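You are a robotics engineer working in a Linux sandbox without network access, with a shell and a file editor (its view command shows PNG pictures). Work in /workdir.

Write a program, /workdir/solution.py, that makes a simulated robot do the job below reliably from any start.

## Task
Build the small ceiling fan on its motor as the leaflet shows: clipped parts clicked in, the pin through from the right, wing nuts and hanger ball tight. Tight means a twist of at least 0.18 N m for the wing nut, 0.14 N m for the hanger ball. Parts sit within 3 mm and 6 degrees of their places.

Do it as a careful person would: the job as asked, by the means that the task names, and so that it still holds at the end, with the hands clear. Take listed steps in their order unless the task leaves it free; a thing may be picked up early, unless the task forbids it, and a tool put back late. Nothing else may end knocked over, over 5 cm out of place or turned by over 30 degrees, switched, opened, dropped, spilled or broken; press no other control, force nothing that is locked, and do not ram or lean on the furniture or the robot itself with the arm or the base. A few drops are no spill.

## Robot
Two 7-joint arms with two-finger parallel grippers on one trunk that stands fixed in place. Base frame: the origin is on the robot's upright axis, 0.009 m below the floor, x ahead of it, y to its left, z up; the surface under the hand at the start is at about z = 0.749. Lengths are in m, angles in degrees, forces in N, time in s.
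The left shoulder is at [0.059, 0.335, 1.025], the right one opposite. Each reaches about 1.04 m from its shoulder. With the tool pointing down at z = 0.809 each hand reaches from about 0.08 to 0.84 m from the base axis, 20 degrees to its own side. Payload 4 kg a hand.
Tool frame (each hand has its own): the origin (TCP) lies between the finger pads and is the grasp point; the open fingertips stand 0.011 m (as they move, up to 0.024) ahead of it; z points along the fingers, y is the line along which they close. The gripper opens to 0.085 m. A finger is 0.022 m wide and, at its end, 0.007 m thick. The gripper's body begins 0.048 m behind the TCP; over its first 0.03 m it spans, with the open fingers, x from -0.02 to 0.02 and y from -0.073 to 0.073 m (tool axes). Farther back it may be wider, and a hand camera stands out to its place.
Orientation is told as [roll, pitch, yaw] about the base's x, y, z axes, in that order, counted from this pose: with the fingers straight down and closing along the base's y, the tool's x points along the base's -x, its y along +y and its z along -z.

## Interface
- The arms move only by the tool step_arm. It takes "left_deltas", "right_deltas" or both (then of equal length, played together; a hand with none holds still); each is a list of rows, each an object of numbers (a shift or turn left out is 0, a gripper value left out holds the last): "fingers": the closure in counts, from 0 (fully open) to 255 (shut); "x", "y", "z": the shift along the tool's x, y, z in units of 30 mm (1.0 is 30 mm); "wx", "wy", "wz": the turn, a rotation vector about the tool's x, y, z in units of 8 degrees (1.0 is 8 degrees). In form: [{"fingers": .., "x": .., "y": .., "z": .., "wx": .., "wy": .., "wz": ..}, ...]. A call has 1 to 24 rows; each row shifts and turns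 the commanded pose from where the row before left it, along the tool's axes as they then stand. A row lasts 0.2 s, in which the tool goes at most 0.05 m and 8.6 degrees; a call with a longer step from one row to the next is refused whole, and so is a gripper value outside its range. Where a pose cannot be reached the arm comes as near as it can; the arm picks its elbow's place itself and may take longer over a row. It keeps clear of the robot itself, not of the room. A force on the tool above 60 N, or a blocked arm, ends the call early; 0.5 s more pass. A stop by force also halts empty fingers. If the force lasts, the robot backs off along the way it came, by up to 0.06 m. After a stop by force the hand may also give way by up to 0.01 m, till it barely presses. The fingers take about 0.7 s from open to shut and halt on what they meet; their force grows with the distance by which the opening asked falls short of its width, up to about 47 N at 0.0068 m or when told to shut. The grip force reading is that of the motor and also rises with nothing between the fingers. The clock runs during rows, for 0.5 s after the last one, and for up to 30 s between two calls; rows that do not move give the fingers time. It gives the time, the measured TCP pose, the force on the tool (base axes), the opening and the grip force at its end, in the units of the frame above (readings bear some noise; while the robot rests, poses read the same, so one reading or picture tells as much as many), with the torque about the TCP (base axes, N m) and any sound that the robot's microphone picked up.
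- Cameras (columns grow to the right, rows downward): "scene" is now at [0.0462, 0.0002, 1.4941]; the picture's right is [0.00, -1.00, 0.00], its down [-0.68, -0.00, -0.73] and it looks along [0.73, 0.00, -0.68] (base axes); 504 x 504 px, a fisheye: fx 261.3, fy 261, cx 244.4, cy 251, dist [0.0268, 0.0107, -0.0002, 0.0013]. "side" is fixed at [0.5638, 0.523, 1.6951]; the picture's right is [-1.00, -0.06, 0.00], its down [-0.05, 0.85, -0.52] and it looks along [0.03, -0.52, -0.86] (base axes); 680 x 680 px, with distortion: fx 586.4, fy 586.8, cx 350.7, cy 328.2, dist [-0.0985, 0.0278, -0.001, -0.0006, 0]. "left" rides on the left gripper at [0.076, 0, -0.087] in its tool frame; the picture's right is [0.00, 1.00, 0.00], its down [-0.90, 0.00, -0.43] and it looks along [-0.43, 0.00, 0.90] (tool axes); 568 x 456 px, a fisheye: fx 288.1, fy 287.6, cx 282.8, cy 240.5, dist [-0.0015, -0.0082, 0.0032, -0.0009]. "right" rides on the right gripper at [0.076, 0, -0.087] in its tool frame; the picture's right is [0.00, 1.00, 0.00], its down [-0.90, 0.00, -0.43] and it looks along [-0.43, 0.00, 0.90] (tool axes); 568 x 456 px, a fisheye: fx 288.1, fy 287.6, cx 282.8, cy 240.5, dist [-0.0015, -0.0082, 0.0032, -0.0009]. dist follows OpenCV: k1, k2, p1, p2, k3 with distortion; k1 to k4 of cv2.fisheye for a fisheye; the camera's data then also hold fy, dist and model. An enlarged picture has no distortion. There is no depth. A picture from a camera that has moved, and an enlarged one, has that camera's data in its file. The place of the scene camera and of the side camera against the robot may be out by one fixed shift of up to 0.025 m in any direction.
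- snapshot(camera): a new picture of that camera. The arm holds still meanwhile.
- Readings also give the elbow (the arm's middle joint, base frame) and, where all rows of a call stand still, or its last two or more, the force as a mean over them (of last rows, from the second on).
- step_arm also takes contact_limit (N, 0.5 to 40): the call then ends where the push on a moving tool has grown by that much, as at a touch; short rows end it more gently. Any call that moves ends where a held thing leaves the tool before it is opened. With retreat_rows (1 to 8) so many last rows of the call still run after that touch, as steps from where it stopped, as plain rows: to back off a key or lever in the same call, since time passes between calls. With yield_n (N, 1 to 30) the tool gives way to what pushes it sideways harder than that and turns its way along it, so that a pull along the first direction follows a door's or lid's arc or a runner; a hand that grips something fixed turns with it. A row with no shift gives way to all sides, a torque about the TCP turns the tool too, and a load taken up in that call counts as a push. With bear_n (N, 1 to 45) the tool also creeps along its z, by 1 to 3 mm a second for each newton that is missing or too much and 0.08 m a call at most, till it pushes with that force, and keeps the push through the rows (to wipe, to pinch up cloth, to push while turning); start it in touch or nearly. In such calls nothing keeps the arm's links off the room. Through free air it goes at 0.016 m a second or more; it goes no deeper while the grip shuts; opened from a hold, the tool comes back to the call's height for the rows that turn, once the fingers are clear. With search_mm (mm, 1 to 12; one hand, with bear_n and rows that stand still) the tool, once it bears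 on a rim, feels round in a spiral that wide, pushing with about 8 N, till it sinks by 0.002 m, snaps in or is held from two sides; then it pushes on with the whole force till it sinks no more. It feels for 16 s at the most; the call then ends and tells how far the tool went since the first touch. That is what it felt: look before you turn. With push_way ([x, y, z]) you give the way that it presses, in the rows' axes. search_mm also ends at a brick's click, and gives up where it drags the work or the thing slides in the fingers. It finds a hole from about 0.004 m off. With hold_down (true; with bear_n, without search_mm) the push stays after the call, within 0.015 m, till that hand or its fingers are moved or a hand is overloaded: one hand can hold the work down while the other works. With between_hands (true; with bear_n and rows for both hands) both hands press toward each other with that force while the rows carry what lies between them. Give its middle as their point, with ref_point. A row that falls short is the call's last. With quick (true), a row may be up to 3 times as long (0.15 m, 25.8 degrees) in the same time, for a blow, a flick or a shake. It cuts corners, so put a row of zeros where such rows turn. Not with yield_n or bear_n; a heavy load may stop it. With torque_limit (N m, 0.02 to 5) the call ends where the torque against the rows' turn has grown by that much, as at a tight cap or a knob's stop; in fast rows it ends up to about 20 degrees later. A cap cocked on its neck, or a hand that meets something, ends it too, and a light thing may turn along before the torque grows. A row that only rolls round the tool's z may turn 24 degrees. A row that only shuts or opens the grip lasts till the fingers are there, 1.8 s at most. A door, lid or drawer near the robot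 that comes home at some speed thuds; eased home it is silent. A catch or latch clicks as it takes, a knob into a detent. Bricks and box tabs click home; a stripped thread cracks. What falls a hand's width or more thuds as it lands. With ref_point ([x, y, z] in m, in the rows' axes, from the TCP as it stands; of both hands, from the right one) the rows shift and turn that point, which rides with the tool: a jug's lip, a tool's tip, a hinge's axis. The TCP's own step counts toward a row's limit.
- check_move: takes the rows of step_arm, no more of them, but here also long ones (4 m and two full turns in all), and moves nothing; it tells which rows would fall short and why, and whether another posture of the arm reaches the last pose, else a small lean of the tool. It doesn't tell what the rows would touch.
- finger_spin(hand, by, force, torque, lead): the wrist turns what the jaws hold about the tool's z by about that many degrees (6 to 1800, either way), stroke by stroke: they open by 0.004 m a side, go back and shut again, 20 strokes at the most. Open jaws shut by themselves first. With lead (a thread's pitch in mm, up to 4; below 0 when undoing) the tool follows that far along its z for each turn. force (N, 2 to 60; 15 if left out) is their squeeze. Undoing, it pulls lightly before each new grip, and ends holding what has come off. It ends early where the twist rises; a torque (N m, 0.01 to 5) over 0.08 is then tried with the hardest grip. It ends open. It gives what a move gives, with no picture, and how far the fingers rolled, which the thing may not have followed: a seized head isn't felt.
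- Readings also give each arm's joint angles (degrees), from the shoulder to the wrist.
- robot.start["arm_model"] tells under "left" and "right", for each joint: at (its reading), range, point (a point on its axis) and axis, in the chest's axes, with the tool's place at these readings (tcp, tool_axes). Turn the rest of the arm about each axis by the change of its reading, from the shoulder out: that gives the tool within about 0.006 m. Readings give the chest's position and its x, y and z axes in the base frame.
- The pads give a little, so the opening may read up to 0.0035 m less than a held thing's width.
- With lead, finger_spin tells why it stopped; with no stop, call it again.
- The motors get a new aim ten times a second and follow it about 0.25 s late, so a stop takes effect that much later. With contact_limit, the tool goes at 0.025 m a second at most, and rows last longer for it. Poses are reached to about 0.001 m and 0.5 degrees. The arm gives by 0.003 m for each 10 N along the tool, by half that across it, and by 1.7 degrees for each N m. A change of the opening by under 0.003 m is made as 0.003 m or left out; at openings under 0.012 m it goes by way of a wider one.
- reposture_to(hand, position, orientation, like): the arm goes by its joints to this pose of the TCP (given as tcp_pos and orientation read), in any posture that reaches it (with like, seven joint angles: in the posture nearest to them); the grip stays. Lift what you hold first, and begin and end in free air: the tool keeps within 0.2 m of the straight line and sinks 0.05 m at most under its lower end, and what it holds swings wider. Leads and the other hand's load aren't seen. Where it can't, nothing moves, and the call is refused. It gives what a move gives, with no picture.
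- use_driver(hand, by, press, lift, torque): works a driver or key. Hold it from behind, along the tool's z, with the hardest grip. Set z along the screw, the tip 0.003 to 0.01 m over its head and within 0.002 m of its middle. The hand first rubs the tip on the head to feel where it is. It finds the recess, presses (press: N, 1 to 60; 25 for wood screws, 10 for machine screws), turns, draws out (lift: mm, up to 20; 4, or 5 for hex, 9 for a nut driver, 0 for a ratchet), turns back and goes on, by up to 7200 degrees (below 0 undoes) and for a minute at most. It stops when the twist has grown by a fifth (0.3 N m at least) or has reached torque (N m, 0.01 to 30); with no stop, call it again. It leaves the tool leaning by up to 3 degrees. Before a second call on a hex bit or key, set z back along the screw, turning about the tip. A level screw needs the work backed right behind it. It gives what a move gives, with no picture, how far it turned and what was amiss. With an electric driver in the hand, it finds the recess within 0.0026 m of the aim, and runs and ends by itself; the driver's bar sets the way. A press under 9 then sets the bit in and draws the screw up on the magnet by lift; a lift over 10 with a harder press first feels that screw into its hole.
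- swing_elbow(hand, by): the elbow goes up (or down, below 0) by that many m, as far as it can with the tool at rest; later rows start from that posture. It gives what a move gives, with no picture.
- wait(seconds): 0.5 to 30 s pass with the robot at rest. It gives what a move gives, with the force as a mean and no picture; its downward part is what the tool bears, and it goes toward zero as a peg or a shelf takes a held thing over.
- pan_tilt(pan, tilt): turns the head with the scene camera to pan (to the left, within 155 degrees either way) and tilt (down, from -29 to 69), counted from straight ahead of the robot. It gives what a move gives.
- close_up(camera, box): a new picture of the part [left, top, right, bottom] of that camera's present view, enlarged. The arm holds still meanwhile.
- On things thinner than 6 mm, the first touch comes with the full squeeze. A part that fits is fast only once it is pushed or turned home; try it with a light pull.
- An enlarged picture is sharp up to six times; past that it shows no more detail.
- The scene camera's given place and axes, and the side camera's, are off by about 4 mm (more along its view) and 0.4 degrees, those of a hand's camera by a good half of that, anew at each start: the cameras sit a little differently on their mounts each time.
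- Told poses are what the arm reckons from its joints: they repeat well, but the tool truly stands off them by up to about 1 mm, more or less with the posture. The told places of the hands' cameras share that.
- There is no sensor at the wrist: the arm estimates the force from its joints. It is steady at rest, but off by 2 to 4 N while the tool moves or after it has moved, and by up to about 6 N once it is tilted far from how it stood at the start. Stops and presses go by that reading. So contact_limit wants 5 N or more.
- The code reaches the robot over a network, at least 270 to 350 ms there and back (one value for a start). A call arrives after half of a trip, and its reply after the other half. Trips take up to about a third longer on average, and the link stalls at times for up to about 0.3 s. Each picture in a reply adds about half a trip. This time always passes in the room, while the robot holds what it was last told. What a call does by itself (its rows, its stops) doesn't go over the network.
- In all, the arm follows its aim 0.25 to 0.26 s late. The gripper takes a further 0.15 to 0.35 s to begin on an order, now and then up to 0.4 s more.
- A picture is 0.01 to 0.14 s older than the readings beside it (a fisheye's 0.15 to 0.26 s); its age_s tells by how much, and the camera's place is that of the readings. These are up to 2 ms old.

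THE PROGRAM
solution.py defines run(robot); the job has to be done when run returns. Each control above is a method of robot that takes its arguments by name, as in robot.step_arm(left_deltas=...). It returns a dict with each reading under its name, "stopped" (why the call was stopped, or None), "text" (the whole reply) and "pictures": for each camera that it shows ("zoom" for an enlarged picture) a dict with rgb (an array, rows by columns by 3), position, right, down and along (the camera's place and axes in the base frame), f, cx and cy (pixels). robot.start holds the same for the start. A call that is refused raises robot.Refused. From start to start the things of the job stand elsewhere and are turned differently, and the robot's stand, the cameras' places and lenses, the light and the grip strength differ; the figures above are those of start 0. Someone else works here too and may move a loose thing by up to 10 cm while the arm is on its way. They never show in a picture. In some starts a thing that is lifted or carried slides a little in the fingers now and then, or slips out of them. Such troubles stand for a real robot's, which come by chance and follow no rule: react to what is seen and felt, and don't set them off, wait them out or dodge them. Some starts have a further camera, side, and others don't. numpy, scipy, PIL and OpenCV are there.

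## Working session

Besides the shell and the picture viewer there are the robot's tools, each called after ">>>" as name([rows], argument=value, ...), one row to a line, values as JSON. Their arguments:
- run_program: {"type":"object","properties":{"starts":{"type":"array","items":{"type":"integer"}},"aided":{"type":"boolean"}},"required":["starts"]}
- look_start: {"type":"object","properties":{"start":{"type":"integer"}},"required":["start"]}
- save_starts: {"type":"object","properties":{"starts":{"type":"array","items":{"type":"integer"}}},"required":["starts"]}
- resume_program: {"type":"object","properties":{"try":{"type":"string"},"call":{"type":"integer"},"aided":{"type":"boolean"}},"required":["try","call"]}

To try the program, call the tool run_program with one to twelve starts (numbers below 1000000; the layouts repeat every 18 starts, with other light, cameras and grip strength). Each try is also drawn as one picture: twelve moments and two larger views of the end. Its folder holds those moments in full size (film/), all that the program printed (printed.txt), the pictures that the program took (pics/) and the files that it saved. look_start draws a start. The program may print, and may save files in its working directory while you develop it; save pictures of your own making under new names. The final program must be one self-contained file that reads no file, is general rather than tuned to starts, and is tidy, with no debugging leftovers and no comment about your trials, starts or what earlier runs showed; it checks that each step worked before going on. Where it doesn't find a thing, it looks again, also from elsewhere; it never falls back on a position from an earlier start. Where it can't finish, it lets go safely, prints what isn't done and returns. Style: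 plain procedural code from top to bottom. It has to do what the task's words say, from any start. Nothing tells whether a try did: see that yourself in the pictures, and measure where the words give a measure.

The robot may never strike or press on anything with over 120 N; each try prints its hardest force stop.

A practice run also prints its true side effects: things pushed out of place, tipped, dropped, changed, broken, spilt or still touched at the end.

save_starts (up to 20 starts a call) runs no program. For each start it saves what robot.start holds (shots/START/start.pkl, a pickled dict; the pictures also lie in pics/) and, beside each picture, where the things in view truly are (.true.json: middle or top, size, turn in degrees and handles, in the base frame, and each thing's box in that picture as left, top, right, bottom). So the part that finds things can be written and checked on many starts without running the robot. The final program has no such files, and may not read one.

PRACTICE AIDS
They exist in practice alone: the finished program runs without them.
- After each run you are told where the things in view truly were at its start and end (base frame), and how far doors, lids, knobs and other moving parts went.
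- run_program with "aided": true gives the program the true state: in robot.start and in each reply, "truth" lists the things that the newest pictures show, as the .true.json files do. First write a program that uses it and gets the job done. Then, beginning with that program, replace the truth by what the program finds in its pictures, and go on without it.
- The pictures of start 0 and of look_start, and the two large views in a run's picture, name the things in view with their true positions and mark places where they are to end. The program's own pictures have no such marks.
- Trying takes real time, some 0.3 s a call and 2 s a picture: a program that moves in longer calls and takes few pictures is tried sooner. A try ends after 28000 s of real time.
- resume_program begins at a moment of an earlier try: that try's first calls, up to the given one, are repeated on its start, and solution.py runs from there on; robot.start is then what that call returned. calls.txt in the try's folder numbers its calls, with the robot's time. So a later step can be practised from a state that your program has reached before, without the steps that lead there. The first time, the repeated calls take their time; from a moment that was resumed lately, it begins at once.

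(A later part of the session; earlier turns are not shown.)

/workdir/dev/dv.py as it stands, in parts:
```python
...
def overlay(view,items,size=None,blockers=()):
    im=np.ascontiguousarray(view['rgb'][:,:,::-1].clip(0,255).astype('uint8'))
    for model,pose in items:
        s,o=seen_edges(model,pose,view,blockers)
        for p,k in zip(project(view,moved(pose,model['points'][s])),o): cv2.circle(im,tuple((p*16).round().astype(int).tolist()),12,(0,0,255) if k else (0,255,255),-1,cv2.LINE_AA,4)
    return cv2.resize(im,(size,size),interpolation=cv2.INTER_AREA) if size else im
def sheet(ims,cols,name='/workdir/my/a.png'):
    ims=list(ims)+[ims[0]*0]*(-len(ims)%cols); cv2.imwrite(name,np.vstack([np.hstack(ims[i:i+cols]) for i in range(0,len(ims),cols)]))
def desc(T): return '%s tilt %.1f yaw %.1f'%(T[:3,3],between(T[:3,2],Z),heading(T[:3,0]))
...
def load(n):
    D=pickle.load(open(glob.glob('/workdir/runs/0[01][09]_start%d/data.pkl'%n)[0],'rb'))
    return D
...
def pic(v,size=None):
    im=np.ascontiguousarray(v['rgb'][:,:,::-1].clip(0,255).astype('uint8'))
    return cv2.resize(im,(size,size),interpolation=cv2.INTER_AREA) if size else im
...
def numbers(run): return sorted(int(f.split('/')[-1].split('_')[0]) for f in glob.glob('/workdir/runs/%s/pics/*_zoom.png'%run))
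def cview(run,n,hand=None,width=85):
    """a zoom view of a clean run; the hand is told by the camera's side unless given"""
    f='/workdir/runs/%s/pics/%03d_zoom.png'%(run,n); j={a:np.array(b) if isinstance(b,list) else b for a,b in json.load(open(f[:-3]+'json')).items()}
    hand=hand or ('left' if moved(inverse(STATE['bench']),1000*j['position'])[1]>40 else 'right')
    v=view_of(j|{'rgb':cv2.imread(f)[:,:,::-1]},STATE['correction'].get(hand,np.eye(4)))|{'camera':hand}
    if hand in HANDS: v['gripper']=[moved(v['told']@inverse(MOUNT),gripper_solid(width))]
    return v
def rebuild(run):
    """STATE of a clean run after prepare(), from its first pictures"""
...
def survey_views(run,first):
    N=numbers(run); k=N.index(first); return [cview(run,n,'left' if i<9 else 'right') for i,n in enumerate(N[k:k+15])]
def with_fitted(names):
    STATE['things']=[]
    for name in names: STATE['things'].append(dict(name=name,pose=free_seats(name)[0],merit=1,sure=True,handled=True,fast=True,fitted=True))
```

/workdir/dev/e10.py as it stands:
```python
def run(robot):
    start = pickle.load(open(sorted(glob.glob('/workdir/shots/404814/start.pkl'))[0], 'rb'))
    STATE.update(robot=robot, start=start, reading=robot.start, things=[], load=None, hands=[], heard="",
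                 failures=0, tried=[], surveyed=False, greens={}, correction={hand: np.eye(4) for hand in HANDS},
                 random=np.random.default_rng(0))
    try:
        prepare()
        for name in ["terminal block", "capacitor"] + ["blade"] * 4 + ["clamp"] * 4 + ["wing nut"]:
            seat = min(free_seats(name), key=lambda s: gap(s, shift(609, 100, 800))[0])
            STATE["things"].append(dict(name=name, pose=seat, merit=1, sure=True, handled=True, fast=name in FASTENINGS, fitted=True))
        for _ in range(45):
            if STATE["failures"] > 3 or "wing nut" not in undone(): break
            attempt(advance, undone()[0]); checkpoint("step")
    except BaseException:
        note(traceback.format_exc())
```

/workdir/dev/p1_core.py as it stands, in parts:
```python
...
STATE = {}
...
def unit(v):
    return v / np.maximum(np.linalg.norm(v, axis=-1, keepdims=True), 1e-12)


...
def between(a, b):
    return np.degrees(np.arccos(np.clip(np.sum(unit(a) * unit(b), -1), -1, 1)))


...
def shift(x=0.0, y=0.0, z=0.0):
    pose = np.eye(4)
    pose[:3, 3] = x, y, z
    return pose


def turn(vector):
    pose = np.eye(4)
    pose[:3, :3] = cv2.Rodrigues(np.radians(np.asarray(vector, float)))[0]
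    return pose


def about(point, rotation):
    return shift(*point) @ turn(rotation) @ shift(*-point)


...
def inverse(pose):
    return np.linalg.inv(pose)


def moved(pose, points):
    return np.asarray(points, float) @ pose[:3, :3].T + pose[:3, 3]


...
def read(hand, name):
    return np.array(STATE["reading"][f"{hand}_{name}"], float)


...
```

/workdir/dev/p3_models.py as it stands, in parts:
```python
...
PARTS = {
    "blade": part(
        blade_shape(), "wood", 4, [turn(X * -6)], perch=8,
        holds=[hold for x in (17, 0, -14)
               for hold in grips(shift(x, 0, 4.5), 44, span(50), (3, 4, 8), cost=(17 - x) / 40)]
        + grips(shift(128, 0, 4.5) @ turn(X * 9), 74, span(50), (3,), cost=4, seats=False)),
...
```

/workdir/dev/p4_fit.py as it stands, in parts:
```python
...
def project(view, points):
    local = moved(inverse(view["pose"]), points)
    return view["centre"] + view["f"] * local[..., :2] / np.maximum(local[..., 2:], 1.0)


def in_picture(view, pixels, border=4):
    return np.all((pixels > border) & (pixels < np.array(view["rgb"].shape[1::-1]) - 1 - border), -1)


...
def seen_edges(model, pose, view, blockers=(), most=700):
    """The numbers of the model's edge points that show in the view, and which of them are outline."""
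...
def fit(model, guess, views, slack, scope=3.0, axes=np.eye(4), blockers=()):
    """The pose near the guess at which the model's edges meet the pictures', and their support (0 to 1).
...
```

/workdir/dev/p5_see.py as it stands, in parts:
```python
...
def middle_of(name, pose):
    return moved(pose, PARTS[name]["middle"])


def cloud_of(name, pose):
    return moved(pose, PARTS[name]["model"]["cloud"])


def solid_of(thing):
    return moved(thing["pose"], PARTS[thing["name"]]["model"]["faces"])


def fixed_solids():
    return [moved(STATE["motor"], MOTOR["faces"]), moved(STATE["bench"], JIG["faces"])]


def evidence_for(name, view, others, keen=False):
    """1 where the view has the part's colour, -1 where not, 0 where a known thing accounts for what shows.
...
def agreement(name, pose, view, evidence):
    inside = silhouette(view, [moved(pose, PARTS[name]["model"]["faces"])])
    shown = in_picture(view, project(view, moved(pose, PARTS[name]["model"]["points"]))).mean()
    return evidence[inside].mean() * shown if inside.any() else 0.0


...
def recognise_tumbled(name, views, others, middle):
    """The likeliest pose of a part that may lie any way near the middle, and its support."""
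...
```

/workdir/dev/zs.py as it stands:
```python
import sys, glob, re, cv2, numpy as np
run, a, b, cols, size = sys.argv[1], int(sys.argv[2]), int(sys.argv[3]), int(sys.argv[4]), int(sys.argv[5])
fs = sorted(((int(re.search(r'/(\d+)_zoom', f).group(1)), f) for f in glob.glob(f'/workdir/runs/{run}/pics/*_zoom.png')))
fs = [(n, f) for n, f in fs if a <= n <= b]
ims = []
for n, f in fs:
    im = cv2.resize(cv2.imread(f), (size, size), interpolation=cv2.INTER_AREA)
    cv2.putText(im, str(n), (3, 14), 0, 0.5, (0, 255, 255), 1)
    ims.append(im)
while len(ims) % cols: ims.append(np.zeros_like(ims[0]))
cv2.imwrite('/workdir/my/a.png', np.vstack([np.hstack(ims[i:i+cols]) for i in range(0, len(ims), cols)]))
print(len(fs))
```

```bash
cd /workdir; ./P <<'EOF'
from dv import *
ims=[]
for run,hand,pairs,mid in (('063_start186431','left',[(1661,1665),(1766,1771),(1955,1959)],[622,194,746]),('063_start287189','right',[(1056,1060),(2700,2704)],[556,-605,738])):
    rebuild(run); STATE['things']=[t for t in pickle.load(open('/workdir/my/things_%s.pkl'%run,'rb')) if t['name']!='wing nut']
    for pair in pairs:
        V=[cview(run,n,hand) for n in pair]; t=time.time(); m=PARTS['wing nut']['model']
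        pose,s=recognise_tumbled('wing nut',V,STATE['things'],np.array(mid,float)); print(pair,'tumbled',round(s,2),desc(pose),middle_of('wing nut',pose),round(time.time()-t))
        # brute force round the true middle
        bl=fixed_solids()+[solid_of(t) for t in STATE['things']]; R=[]
        for yaw in range(0,360,15):
            for tilt in (180,117):
                g=shift(*mid)@turn(Z*yaw)@turn(Y*tilt)@shift(*-PARTS['wing nut']['middle']); R.append(fit(m,g,V,[8,8,8,20,20,20],4,blockers=bl))
        b,sb=max(R,key=second); E=[evidence_for('wing nut',v,STATE['things'],True) for v in V]
        print('   brute',round(sb,2),desc(b),middle_of('wing nut',b),[round(agreement('wing nut',b,v,e),2) for v,e in zip(V,E)])
        for v,e in zip(V,E): ims+=[overlay(v,[(m,pose)],250,bl),overlay(v,[(m,b)],250,bl),cv2.resize(np.dstack([(e*127+127).astype('uint8')]*3),(250,250))]
sheet(ims,6)
EOF
```

```text
(1661, 1665) tumbled 0.17 [617.38 192.4  745.14] tilt 46.0 yaw 3.2 [618.22 198.56 751.15] 12
   brute 0.31 [619.75 192.09 753.22] tilt 159.1 yaw -164.5 [622.15 194.03 745.14] [np.float64(0.15), np.float64(-0.09)]
(1766, 1771) tumbled 0.18 [620.32 199.58 742.33] tilt 30.6 yaw -138.8 [616.32 201.41 749.78] 11
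   brute 0.35 [619.55 192.27 752.93] tilt 155.7 yaw -166.7 [622.27 194.56 745.04] [np.float64(0.09), np.float64(-0.11)]
(1955, 1959) tumbled 0.24 [620.73 198.65 740.03] tilt 48.5 yaw 73.5 [614.26 198.93 745.76] 11
   brute 0.27 [619.64 192.   753.24] tilt 164.3 yaw 12.8 [621.25 193.7  744.91] [np.float64(0.43), np.float64(0.1)]
(1056, 1060) tumbled -0.15 [ 491.89 -610.66  794.8 ] tilt 20.3 yaw 43.9 [ 488.98 -609.91  802.91] 4
   brute 0.29 [ 563.48 -601.27  742.64] tilt 118.7 yaw 24.9 [ 556.7  -604.67  738.49] [np.float64(-0.42), np.float64(-0.42)]
(2700, 2704) tumbled -0.15 [ 467.9  -596.76  740.81] tilt 67.3 yaw 100.9 [ 468.76 -604.69  744.16] 4
   brute 0.34 [ 563.21 -601.34  742.03] tilt 118.7 yaw 31.4 [ 556.36 -604.6   737.88] [np.float64(-0.44), np.float64(-0.33)]
```

View /workdir/my/a.png

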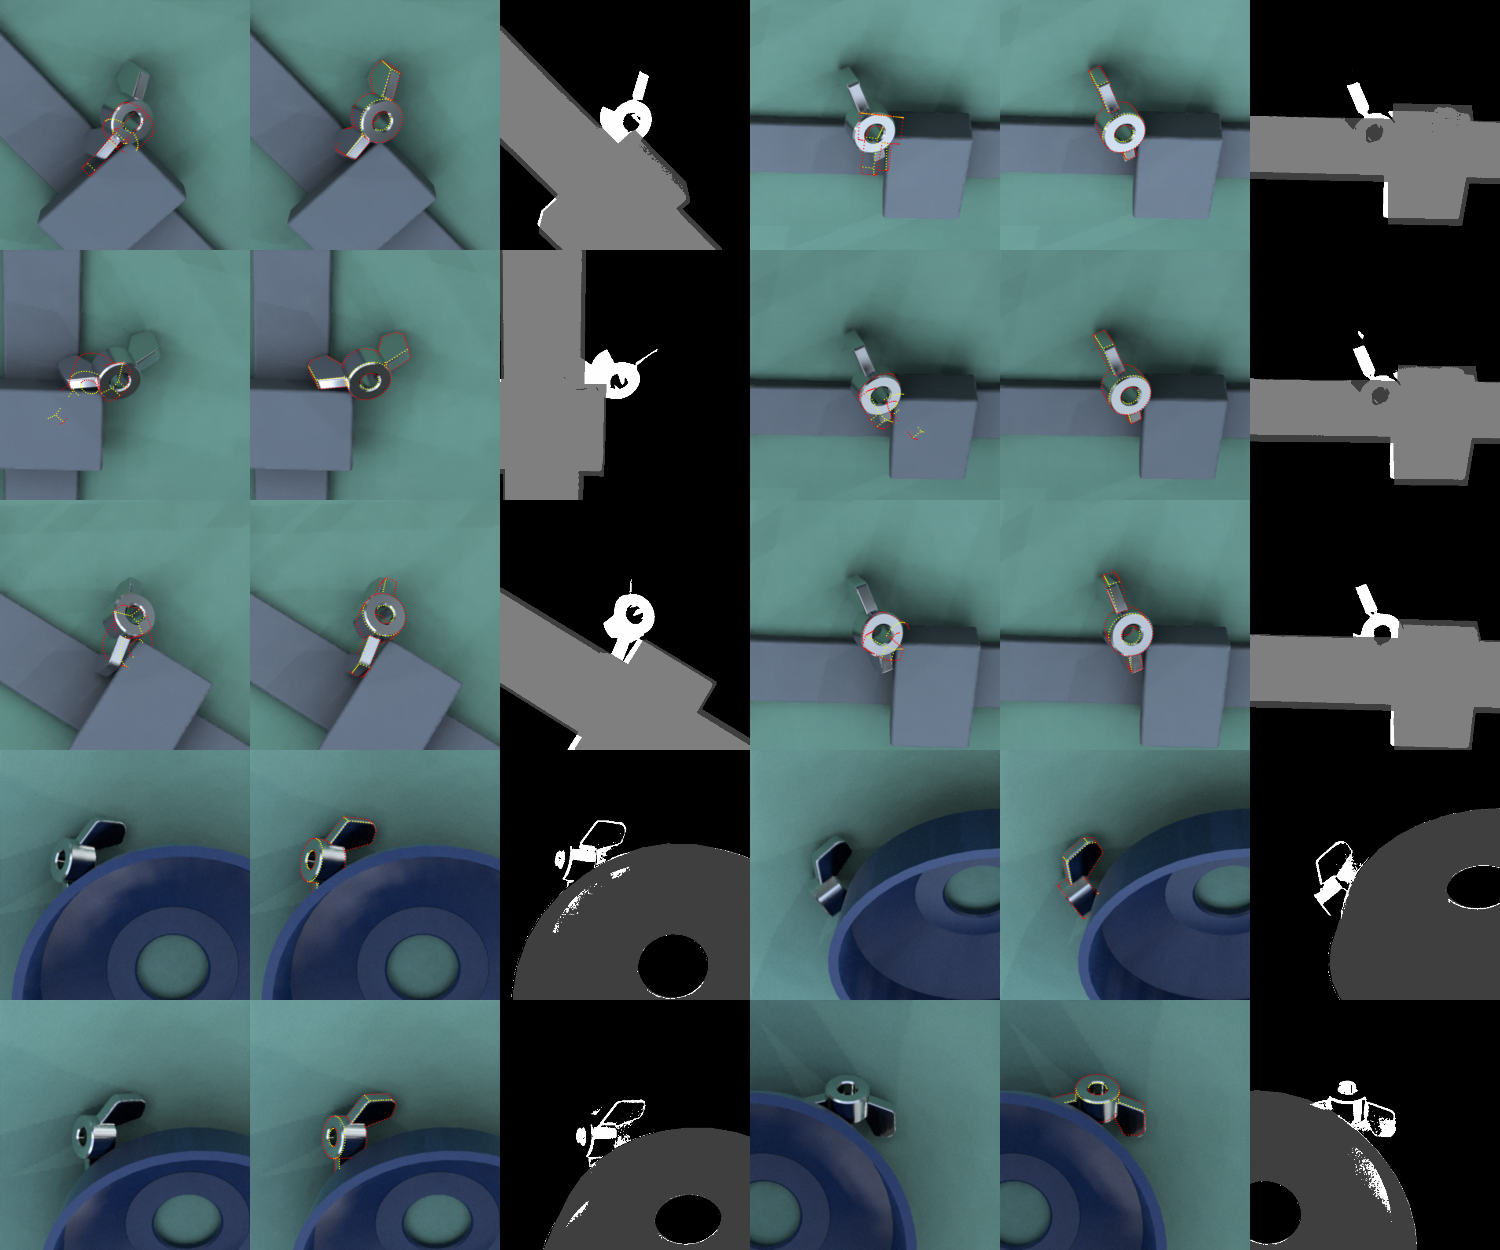

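```bash
cd /workdir
sed -n 1,90p dev/p2_shapes.py | sed -n 45,90p; python3 dev/zs.py 063_start186431 1990 3000 18 86; cp my/a.png my/b.png; python3 dev/zs.py 063_start287189 1840 3000 18 86
```

```text
                                  (0.3 * radius, height / 2 - 0.3 * radius), (radius, height / 2)]])


def lathe(profile, count=24):
    """A solid of revolution from (radius, z) pairs; a profile that ends where it began leaves a hole."""
    return loft([level(circle(r, count), z) for r, z in profile], caps=profile[0] != profile[-1])


def cloud_on(faces, spacing):
    """Points all over the triangles, about this far apart."""
    points = []
    for face in faces:
        count = int(1.5 * np.linalg.norm(face - np.roll(face, 1, 0), axis=1).max() / spacing) + 1
        i, j = np.triu_indices(count + 1)
        points.append(np.c_[i, j - i, count - j] @ face / count)
    points = np.concatenate([faces.reshape(-1, 3), *points])
    return points[np.unique(np.round(points / spacing) @ [1, 2e3, 4e6], return_index=True)[1]]


def shape(sharp=(), smooth=(), holes=(), spacing=1.0):
    """A model for fitting: its triangles, and points on its edges with the normals on either side.

    Smooth solids show only their outline. Holes are (x, z, radius, facing) circles on flat faces.
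    """
    edges = []
    for number, faces in enumerate([*sharp, *smooth]):
        normals = unit(np.cross(faces[:, 1] - faces[:, 0], faces[:, 2] - faces[:, 0]))
        open_edges = {}
        for face, keys, normal in zip(faces, np.round(faces, 5).tolist(), normals):
            for i in range(3):
                twin = open_edges.pop((*keys[i - 1], *keys[i]), None)
                if twin is None:
                    open_edges[(*keys[i], *keys[i - 1])] = normal
                elif twin @ normal < 0.9999:
                    edges.append((face[i], face[i - 1], normal, twin, number < len(sharp) and twin @ normal < 0.85))
    for x, z, radius, facing in holes:
        rim = level(circle(radius, 20) + [x, 0], z)
        edges += [(a, b, facing * Z, facing * Z, True) for a, b in zip(rim, np.roll(rim, 1, 0))]
    starts, ends, left, right, crease = map(np.array, zip(*edges))
    counts = np.maximum(np.round(np.linalg.norm(ends - starts, axis=1) / spacing), 1).astype(int)
    edge = np.repeat(np.arange(len(counts)), counts)
    share = np.concatenate([(np.arange(n) + 0.5) / n for n in counts])[:, None]
    faces = np.concatenate([*sharp, *smooth])
    return {"faces": faces, "cloud": cloud_on(faces, 1.6 * spacing), "ways": unit(ends - starts)[edge],
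            "points": starts[edge] + share * (ends - starts)[edge],
            "left": left[edge], "right": right[edge], "crease": crease[edge]}
222
262
```

View /workdir/my/b.png

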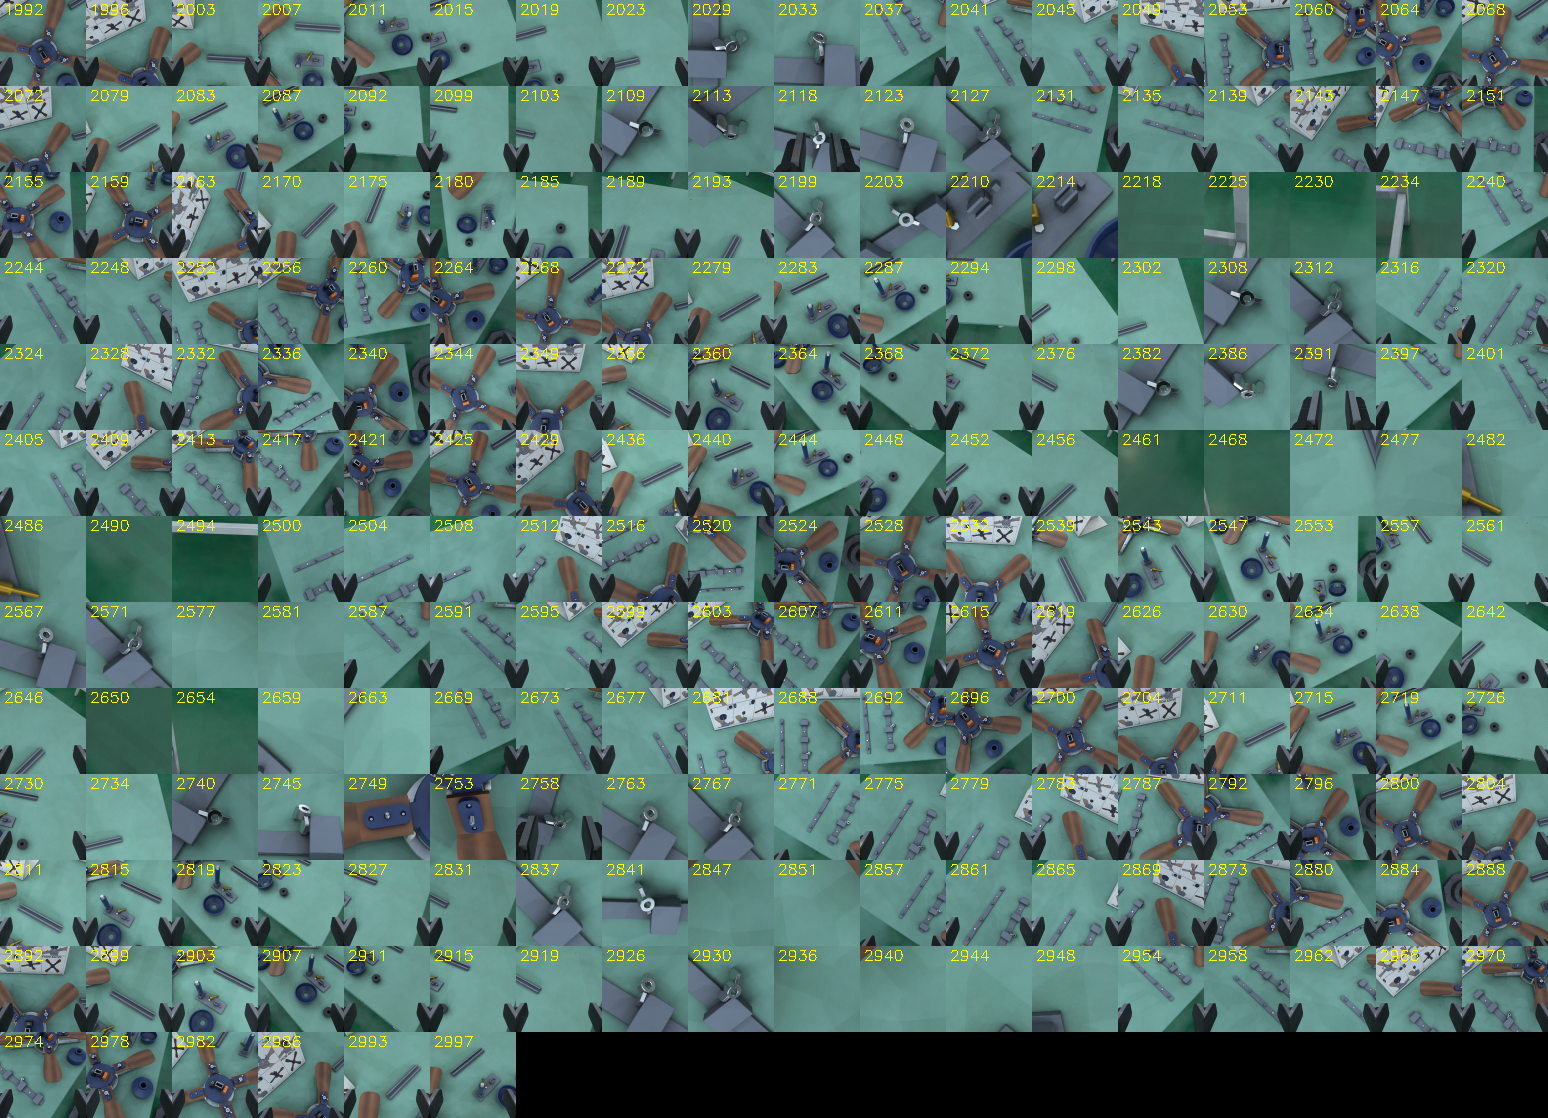

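```bash
cd /workdir; cat >> dev/dv.py <<'EOF'
def close_pairs(run,first):
    """pairs of consecutive close looks at a small thing, with the point that they aim at"""
    out=[]; N=[n for n in numbers(run) if n>=first]; J=[json.load(open('/workdir/runs/%s/pics/%03d_zoom.json'%(run,n))) for n in N]; i=0
    def ray(j): return 1000*np.array(j['position']),unit(np.array(j['along'])+(284-j['cx'])/j['f']*np.array(j['right'])+(284-j['cy'])/j['f']*np.array(j['down']))
    while i<len(N)-1:
        if J[i]['f']>1500 and J[i+1]['f']>1500:
            (a,u),(b,v)=ray(J[i]),ray(J[i+1]); s,t=np.linalg.lstsq(np.c_[u,-v],b-a,rcond=None)[0]
            if np.linalg.norm(a+s*u-b-t*v)<10 and abs(s-249)<25: out.append((N[i],N[i+1],(a+s*u+b+t*v)/2)); i+=1
        i+=1
    return out
EOF
cat > dev/n1.py <<'EOF'
def edge_grain(view, blur):
    """How the edges run at each pixel, as complex numbers of twice their angle; faint edges count like bold ones."""
    slopes = cv2.Sobel(view["rgb"], -1, 1, 0, ksize=5) + 1j * cv2.Sobel(view["rgb"], -1, 0, 1, ksize=5)
    grain, power = (ndimage.gaussian_filter(layer.sum(2), 1.2) for layer in (-slopes ** 2, abs(slopes) ** 2))
    return ndimage.gaussian_filter(grain / (ndimage.maximum_filter(power, 5) + FLOOR * np.median(power)), blur)
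FLOOR=6

def edge_marks(model, pose, view, blockers=(), most=60):
    shown, _ = seen_edges(model, pose, view, blockers, most)
    pixels, ahead = (project(view, moved(pose, model["points"][shown] + run * model["ways"][shown])) for run in (0, 0.1))
    return pixels, np.exp(-2j * np.angle((ahead - pixels) @ [1, 1j]))


def grain_score(model, pose, views, grains, blockers):
    scores = []
    for view, grain in zip(views, grains):
        pixels, ways = edge_marks(model, pose, view, blockers, 300)
        z = grain[tuple(np.round(pixels).astype(int).T[::-1])] * ways
        scores.append((z.real + (z * z).real / (abs(z) + 1e-6)) / 2)
    scores = np.concatenate(scores)
    return scores.sum() / (len(scores) + 30)


def edge_poses(name, views, middle, count=1500, keep=40, blur=6):
    kind, cell, slide, found = PARTS[name], 7, 20, []
    grid = np.stack(np.meshgrid(*[np.arange(-15, 16, 1.25)] * 3), -1).reshape(-1, 3)
    steps = [np.round((project(view, middle + grid) - project(view, middle)) / cell).astype(int).clip(-slide, slide) + slide for view in views]
    windows = [np.lib.stride_tricks.sliding_window_view(np.pad(edge_grain(view, blur)[::cell, ::cell].astype(np.complex64), slide + 1), (2 * slide + 1,) * 2) for view in views]
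    for spin in Rotation.from_quat(STATE["random"].normal(size=(count, 4))).as_rotvec(degrees=True):
        pose, scores = shift(*middle) @ turn(spin) @ shift(*-kind["middle"]), 0
        for view, window, step in zip(views, windows, steps):
            pixels, ways = edge_marks(kind["model"], pose, view)
            columns, rows = np.round(pixels / cell).astype(int).T + 1
            scores = scores + np.tensordot(ways, window[rows, columns], 1).real[step[:, 1], step[:, 0]] / len(ways)
        found.append((shift(*grid[scores.argmax()]) @ pose, scores.max()))
    return [pose for pose, _ in sorted(found, key=second)[::-1][:keep]]
EOF
cat > dev/t_nut.py <<'EOF'
from dv import *
exec(open('/workdir/dev/n1.py').read())
run,mid,first={'a':('063_start186431',[622,194,745],1590),'b':('063_start287189',[556.5,-604.6,738],700)}[sys.argv[1]]
rebuild(run); with_fitted(["terminal block","capacitor"]+["blade"]*4+["clamp"]*4); STATE['things']=[t for t in pickle.load(open('/workdir/my/things_%s.pkl'%run,'rb')) if t['name']!='wing nut']
m=PARTS['wing nut']['model']; bl=fixed_solids()+[solid_of(t) for t in STATE['things']]; P=close_pairs(run,first); print(len(P))
for a,b,aim in P:
    if np.linalg.norm(aim-mid)>30: continue
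    hand='left' if aim[1]>0 else 'right'; V=[cview(run,n,hand) for n in (a,b)]; t=time.time(); G=[edge_grain(v,0.5) for v in V]
    g=edge_poses('wing nut',V,aim); t1=time.time()-t
    R=[(*fit(m,p,V,[8,8,8,20,20,20],3,blockers=bl),i) for i,p in enumerate(g)]; R=[(p,s,i,grain_score(m,p,V,G,bl),np.linalg.norm(middle_of('wing nut',p)-mid)) for p,s,i in R]
    f=lambda r:'#%d s%.2f g%.2f e%.1f tilt%.0f'%(r[2],r[1],r[3],r[4],between(r[0][:3,2],Z))
    print(a,'aim off %.0f'%np.linalg.norm(aim-mid),'| by support',f(max(R,key=second)),'| by grain',f(max(R,key=lambda r:r[3])),'| best false',f(max([r for r in R if r[4]>3] or R,key=lambda r:r[3])),'hits',sum(r[4]<1.5 for r in R),'%.0f+%.0fs'%(t1,time.time()-t-t1),flush=True)
EOF
cd dev; export OMP_NUM_THREADS=1 OPENBLAS_NUM_THREADS=1; python3 t_nut.py a > /tmp/a.txt 2>&1 & python3 t_nut.py b > /tmp/b.txt 2>&1; wait; cat /tmp/a.txt /tmp/b.txt
```

```text
38
1661 aim off 5 | by support #0 s0.26 g0.13 e22.6 tilt88 | by grain #16 s0.14 g0.20 e24.7 tilt78 | best false #16 s0.14 g0.20 e24.7 tilt78 hits 2 4+4s
1766 aim off 6 | by support #2 s0.35 g0.39 e0.7 tilt155 | by grain #21 s0.35 g0.39 e0.7 tilt155 | best false #3 s0.10 g0.14 e10.9 tilt77 hits 4 4+4s
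1955 aim off 2 | by support #14 s0.33 g0.31 e0.3 tilt157 | by grain #2 s0.32 g0.31 e0.3 tilt156 | best false #36 s0.26 g0.20 e3.5 tilt152 hits 6 5+4s
2029 aim off 1 | by support #0 s0.28 g0.34 e1.6 tilt156 | by grain #0 s0.28 g0.34 e1.6 tilt156 | best false #21 s0.21 g0.17 e18.4 tilt88 hits 2 5+4s
2109 aim off 2 | by support #8 s0.33 g0.34 e0.7 tilt156 | by grain #8 s0.33 g0.34 e0.7 tilt156 | best false #6 s0.11 g0.16 e21.5 tilt100 hits 18 4+5s
2123 aim off 3 | by support #11 s0.33 g0.39 e0.6 tilt155 | by grain #25 s0.33 g0.39 e0.6 tilt155 | best false #24 s0.13 g0.16 e13.6 tilt89 hits 9 5+5s
2199 aim off 6 | by support #6 s0.36 g0.35 e0.5 tilt155 | by grain #24 s0.36 g0.36 e0.6 tilt154 | best false #17 s0.24 g0.23 e4.1 tilt133 hits 2 5+5s
2308 aim off 3 | by support #30 s0.31 g0.30 e0.3 tilt160 | by grain #29 s0.31 g0.32 e0.6 tilt158 | best false #28 s0.17 g0.15 e4.9 tilt161 hits 4 4+4s
2382 aim off 2 | by support #17 s0.31 g0.33 e0.7 tilt160 | by grain #6 s0.31 g0.33 e0.5 tilt161 | best false #3 s0.09 g0.15 e18.7 tilt100 hits 7 5+5s
2567 aim off 7 | by support #15 s0.36 g0.40 e0.9 tilt155 | by grain #4 s0.36 g0.40 e0.9 tilt155 | best false #26 s0.07 g0.31 e26.0 tilt73 hits 2 5+4s
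2740 aim off 2 | by support #19 s0.33 g0.26 e0.8 tilt162 | by grain #0 s0.32 g0.28 e0.8 tilt160 | best false #35 s0.16 g0.22 e15.5 tilt80 hits 12 5+5s
2763 aim off 2 | by support #0 s0.33 g0.37 e1.1 tilt155 | by grain #12 s0.32 g0.38 e1.0 tilt155 | best false #25 s0.21 g0.16 e4.1 tilt164 hits 7 5+4s
2837 aim off 5 | by support #8 s0.35 g0.37 e0.6 tilt155 | by grain #21 s0.35 g0.37 e0.6 tilt156 | best false #12 s0.19 g0.22 e12.3 tilt104 hits 3 5+4s
2926 aim off 3 | by support #32 s0.34 g0.40 e1.1 tilt155 | by grain #4 s0.34 g0.40 e1.0 tilt155 | best false #35 s0.16 g0.18 e10.2 tilt31 hits 10 4+4s
91
1056 aim off 15 | by support #2 s0.31 g0.28 e0.7 tilt117 | by grain #2 s0.31 g0.28 e0.7 tilt117 | best false #28 s0.17 g0.15 e7.6 tilt101 hits 1 4+4s
2700 aim off 14 | by support #14 s0.34 g0.32 e0.2 tilt119 | by grain #14 s0.34 g0.32 e0.2 tilt119 | best false #32 s0.17 g0.11 e3.5 tilt113 hits 11 4+4s
```

```bash
cd /workdir; cat >> dev/n1.py <<'EOF'


def tumbled2(name, views, others, middle, rounds=3):
    model, random, found = PARTS[name]["model"], STATE["random"], []
    guesses, grains = edge_poses(name, views, middle, 2500), [edge_grain(view, 0.5) for view in views]
    blockers = fixed_solids() + [solid_of(thing) for thing in others]
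    for _ in range(rounds):
        for guess in guesses:
            pose, support = fit(model, guess, views, [8, 8, 8, 20, 20, 20], 3, blockers=blockers)
            framed = all(in_picture(view, project(view, middle_of(name, pose))) for view in views)
            sunk = cloud_of(name, pose)[:, 2].min() < STATE["bench"][2, 3] - 3
            grain = grain_score(model, pose, views, grains, blockers)
            found.append((pose, np.sqrt(support * max(grain, 0)) * (framed and not sunk), support, grain))
        guesses = [shift(*random.normal(0, 1.5, 3)) @ about(middle_of(name, pose), random.normal(0, 10, 3)) @ pose
                   for pose, *_ in 2 * sorted(found, key=second)[-15:]]
    return max(found, key=second)
EOF
cat > dev/t_nut.py <<'EOF'
from dv import *
exec(open('/workdir/dev/n1.py').read())
for run,mid,first in (('063_start186431',[622,194,745],1590),('063_start287189',[556.5,-604.6,738],700)):
    rebuild(run); with_fitted(["terminal block","capacitor"]+["blade"]*4+["clamp"]*4); STATE['things']=[t for t in pickle.load(open('/workdir/my/things_%s.pkl'%run,'rb')) if t['name']!='wing nut']
    m=PARTS['wing nut']['model']; P=close_pairs(run,first)[:46]
    for a,b,aim in P[int(sys.argv[1])::2]:
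        hand='left' if aim[1]>0 else 'right'; V=[cview(run,n,hand) for n in (a,b)]; t=time.time()
        p,c,s,g=tumbled2('wing nut',V,STATE['things'],aim)
        print(run[-3:],a,'TRUE' if np.linalg.norm(aim-mid)<30 else '',moved(inverse(STATE['bench']),aim).round(),'c%.2f s%.2f g%.2f'%(c,s,g),'e%.1f'%np.linalg.norm(middle_of('wing nut',p)-(mid if np.linalg.norm(aim-mid)<30 else aim)),'tilt%.0f'%between(p[:3,2],Z),'%.0fs'%(time.time()-t),flush=True)
EOF
cd dev; export OMP_NUM_THREADS=1 OPENBLAS_NUM_THREADS=1; (timeout 570 python3 t_nut.py 0 > /tmp/a.txt 2>&1 & timeout 570 python3 t_nut.py 1 > /tmp/b.txt 2>&1; wait); cat /tmp/a.txt /tmp/b.txt | sort -t c -k2 | cut -c1-100
```

```text
431 1871  [  35. -153.    6.] c0.00 s0.02 g0.02 e20.3 tilt110 17s
431 2650  [  36. -855.    6.] c0.01 s0.01 g0.01 e11.0 tilt83 17s
431 2461  [ 209. -803.    4.] c0.01 s0.01 g0.01 e12.0 tilt150 18s
431 1794  [ -77. -845.    4.] c0.01 s0.01 g0.01 e24.5 tilt85 18s
431 2472  [  61. -265.    3.] c0.01 s0.01 g0.01 e27.0 tilt145 17s
431 2847  [  51. -168.   18.] c0.01 s0.01 g0.02 e20.4 tilt112 18s
189 1496  [  47. -248.    9.] c0.01 s0.01 g0.02 e7.3 tilt100 18s
189 883  [  -3. -187.    5.] c0.02 s0.01 g0.03 e17.4 tilt38 18s
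431 2577  [  34. -172.   14.] c0.02 s0.01 g0.03 e19.9 tilt50 17s
431 1879  [  48. -239.    8.] c0.02 s0.01 g0.03 e20.1 tilt109 17s
431 2936  [  51. -170.    9.] c0.02 s0.01 g0.03 e22.3 tilt117 19s
431 3028  [ -41. -395.    7.] c0.02 s0.02 g0.03 e23.7 tilt98 18s
189 874  [  45. -174.   13.] c0.03 s0.02 g0.05 e17.6 tilt73 15s
189 1064  [ -63. -225.    9.] c0.09 s0.07 g0.12 e18.3 tilt90 15s
189 1578  [  79. -255.   12.] c0.10 s0.07 g0.13 e15.5 tilt102 18s
431 2659  [ -29. -401.    9.] c0.10 s0.07 g0.14 e26.8 tilt119 18s
431 2944  [   7. -189.    8.] c0.10 s0.08 g0.12 e27.8 tilt89 17s
189 773  [  -5. -240.    9.] c0.10 s0.08 g0.14 e12.3 tilt106 19s
189 1073  [  -6. -228.   12.] c0.11 s0.08 g0.16 e20.7 tilt106 15s
189 1587  [  32. -267.   10.] c0.11 s0.12 g0.10 e27.0 tilt95 17s
189 891  [ -25. -231.    6.] c0.12 s0.08 g0.18 e4.5 tilt47 18s
431 1688  [ -57. -227.    7.] c0.12 s0.10 g0.15 e11.0 tilt75 17s
431 2218  [  96. -759.    7.] c0.12 s0.11 g0.14 e12.6 tilt90 18s
431 1777  [  23. -272.    9.] c0.12 s0.13 g0.11 e22.9 tilt126 17s
431 3020  [-198. -786.    9.] c0.13 s0.11 g0.15 e21.3 tilt90 17s
189 1306  [   1. -242.   12.] c0.13 s0.11 g0.16 e22.1 tilt73 17s
189 782  [ -56. -242.   10.] c0.14 s0.11 g0.18 e10.9 tilt94 17s
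431 2230  [ -59. -762.    7.] c0.14 s0.13 g0.15 e16.4 tilt100 17s
431 2210  [ -53. -314.    9.] c0.14 s0.13 g0.15 e25.3 tilt70 17s
189 978  [-18. -84.  10.] c0.14 s0.13 g0.16 e20.4 tilt141 15s
431 2482  [  18. -274.    7.] c0.14 s0.13 g0.16 e25.6 tilt107 19s
431 1671  [  -5. -222.    8.] c0.15 s0.11 g0.19 e19.9 tilt74 17s
189 1488  [ 214. -832.    4.] c0.15 s0.14 g0.16 e18.2 tilt140 17s
189 1231  [ -29. -246.   16.] c0.15 s0.21 g0.11 e12.3 tilt84 17s
189 1570  [ 187. -802.    5.] c0.16 s0.15 g0.17 e23.8 tilt141 17s
431 2490  [  19. -843.    5.] c0.16 s0.15 g0.18 e21.1 tilt140 18s
189 1389  [   1. -233.    9.] c0.17 s0.12 g0.23 e21.7 tilt80 17s
189 1471  [-208. -808.    8.] c0.17 s0.16 g0.18 e22.5 tilt90 17s
189 1397  [ -56. -236.    7.] c0.18 s0.15 g0.22 e27.3 tilt80 17s
189 970  [ 550. -437.    7.] c0.19 s0.18 g0.21 e18.5 tilt135 15s
189 1315  [ -37. -244.   14.] c0.21 s0.24 g0.18 e13.6 tilt103 17s
189 866  [ 549. -483.    7.] c0.22 s0.21 g0.22 e11.6 tilt43 18s
189 1480  [ 548. -536.    6.] c0.22 s0.22 g0.22 e8.0 tilt42 18s
431 1785  [ -33. -261.    8.] c0.28 s0.25 g0.30 e17.3 tilt91 16s
189 1056 TRUE [ -31. -546.   10.] c0.30 s0.32 g0.29 e0.7 tilt118 14s
431 2029 TRUE [-45. 242.  10.] c0.31 s0.28 g0.35 e1.5 tilt155 17s
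431 2749  [62. 61. 63.] c0.31 s0.51 g0.19 e22.2 tilt68 15s
431 1955 TRUE [-45. 243.   9.] c0.32 s0.32 g0.32 e0.3 tilt156 17s
189 1112  [  79. -492.    7.] c0.32 s0.33 g0.30 e3.0 tilt113 15s
431 2308 TRUE [-47. 241.   8.] c0.33 s0.31 g0.35 e0.5 tilt155 17s
189 1081  [  41. -252.    9.] c0.33 s0.35 g0.32 e2.8 tilt91 15s
431 1661 TRUE [-47. 244.  12.] c0.34 s0.33 g0.35 e0.5 tilt155 17s
431 2109 TRUE [-46. 241.  10.] c0.34 s0.33 g0.35 e1.0 tilt155 17s
431 2763 TRUE [-44. 244.  10.] c0.35 s0.33 g0.37 e1.1 tilt155 17s
431 2382 TRUE [-45. 243.  11.] c0.35 s0.34 g0.36 e1.3 tilt155 18s
431 2123 TRUE [-44. 244.  12.] c0.36 s0.33 g0.39 e0.6 tilt155 17s
431 2837 TRUE [-45. 246.  12.] c0.36 s0.35 g0.38 e0.6 tilt156 18s
431 2199 TRUE [-46. 238.  14.] c0.36 s0.36 g0.36 e0.5 tilt154 18s
431 2740 TRUE [-44. 241.   7.] c0.36 s0.37 g0.35 e1.8 tilt155 17s
431 2926 TRUE [-46. 244.  11.] c0.37 s0.34 g0.40 e1.1 tilt156 18s
431 1766 TRUE [-46. 238.  13.] c0.37 s0.35 g0.40 e0.6 tilt155 16s
431 2567 TRUE [-47. 248.  10.] c0.38 s0.36 g0.40 e0.9 tilt155 17s
189 1223  [ 62. -63.  70.] c0.39 s0.44 g0.34 e4.7 tilt1 16s
189 1120  [ 63. -62.  61.] c0.39 s0.57 g0.26 e23.1 tilt96 14s
431 1679  [ -40. -248.    8.] c0.42 s0.52 g0.35 e6.0 tilt49 16s
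189 790  [-10.  61.  13.] c0.44 s0.69 g0.28 e26.1 tilt77 16s
```

```bash
cd /workdir
ls -d runs/0[34]* | tr '\n' ' '; ls runs/040_start100 | head -3; df -h /workdir | tail -1; ./P <<'EOF'
from dv import *
ims=[]
for run,first in (('063_start186431',1594),('063_start287189',707)):
    rebuild(run); with_fitted(["terminal block","capacitor"]+["blade"]*4+["clamp"]*4); STATE['things']+=[t for t in pickle.load(open('/workdir/my/things_%s.pkl'%run,'rb')) if t['name']!='wing nut']
    V=survey_views(run,first)
    for k in (1,7,11,12):
        e=evidence_for('wing nut',V[k],STATE['things'],True); ims+=[pic(V[k],380),cv2.resize(np.dstack([(e*127+127).astype('uint8')]*3),(380,380))]
sheet(ims,4)
EOF
```

```text
runs/030_start7 runs/031_start10 runs/032_start11 runs/032_start12 runs/032_start13 runs/032_start14 runs/032_start15 runs/032_start16 runs/032_start17 runs/032_start3 runs/032_start6 runs/032_start7 runs/032_start8 runs/032_start9 runs/033_start16 runs/034_start8 runs/035_start8 runs/036_start3 runs/037_start18 runs/037_start19 runs/037_start20 runs/037_start21 runs/037_start22 runs/037_start23 runs/037_start24 runs/037_start25 runs/037_start26 runs/037_start27 runs/037_start28 runs/037_start29 runs/040_start100 runs/040_start103 runs/040_start104 runs/040_start106 runs/040_start114 runs/040_start116 runs/040_start123457 runs/040_start45683 runs/040_start678914 runs/040_start789125 runs/040_start89021 runs/040_start912347 runs/041_start104 runs/042_start114 runs/043_start271338 runs/043_start302260 runs/043_start302681 runs/043_start358244 runs/043_start404814 runs/043_start503493 runs/043_start598639 runs/043_start756359 runs/043_start773109 runs/043_start780640 runs/043_start80695 runs/043_start888073 runs/044_start404814 runs/045_start404814 runs/046_start404814 runs/047_start404814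 runs/048_start404814 runs/049_start404814 calls.txt
ck_1008_1834.1.pkl
ck_1017_1851.3.pkl
/dev/vda        252G   13G   70G  15% /
```

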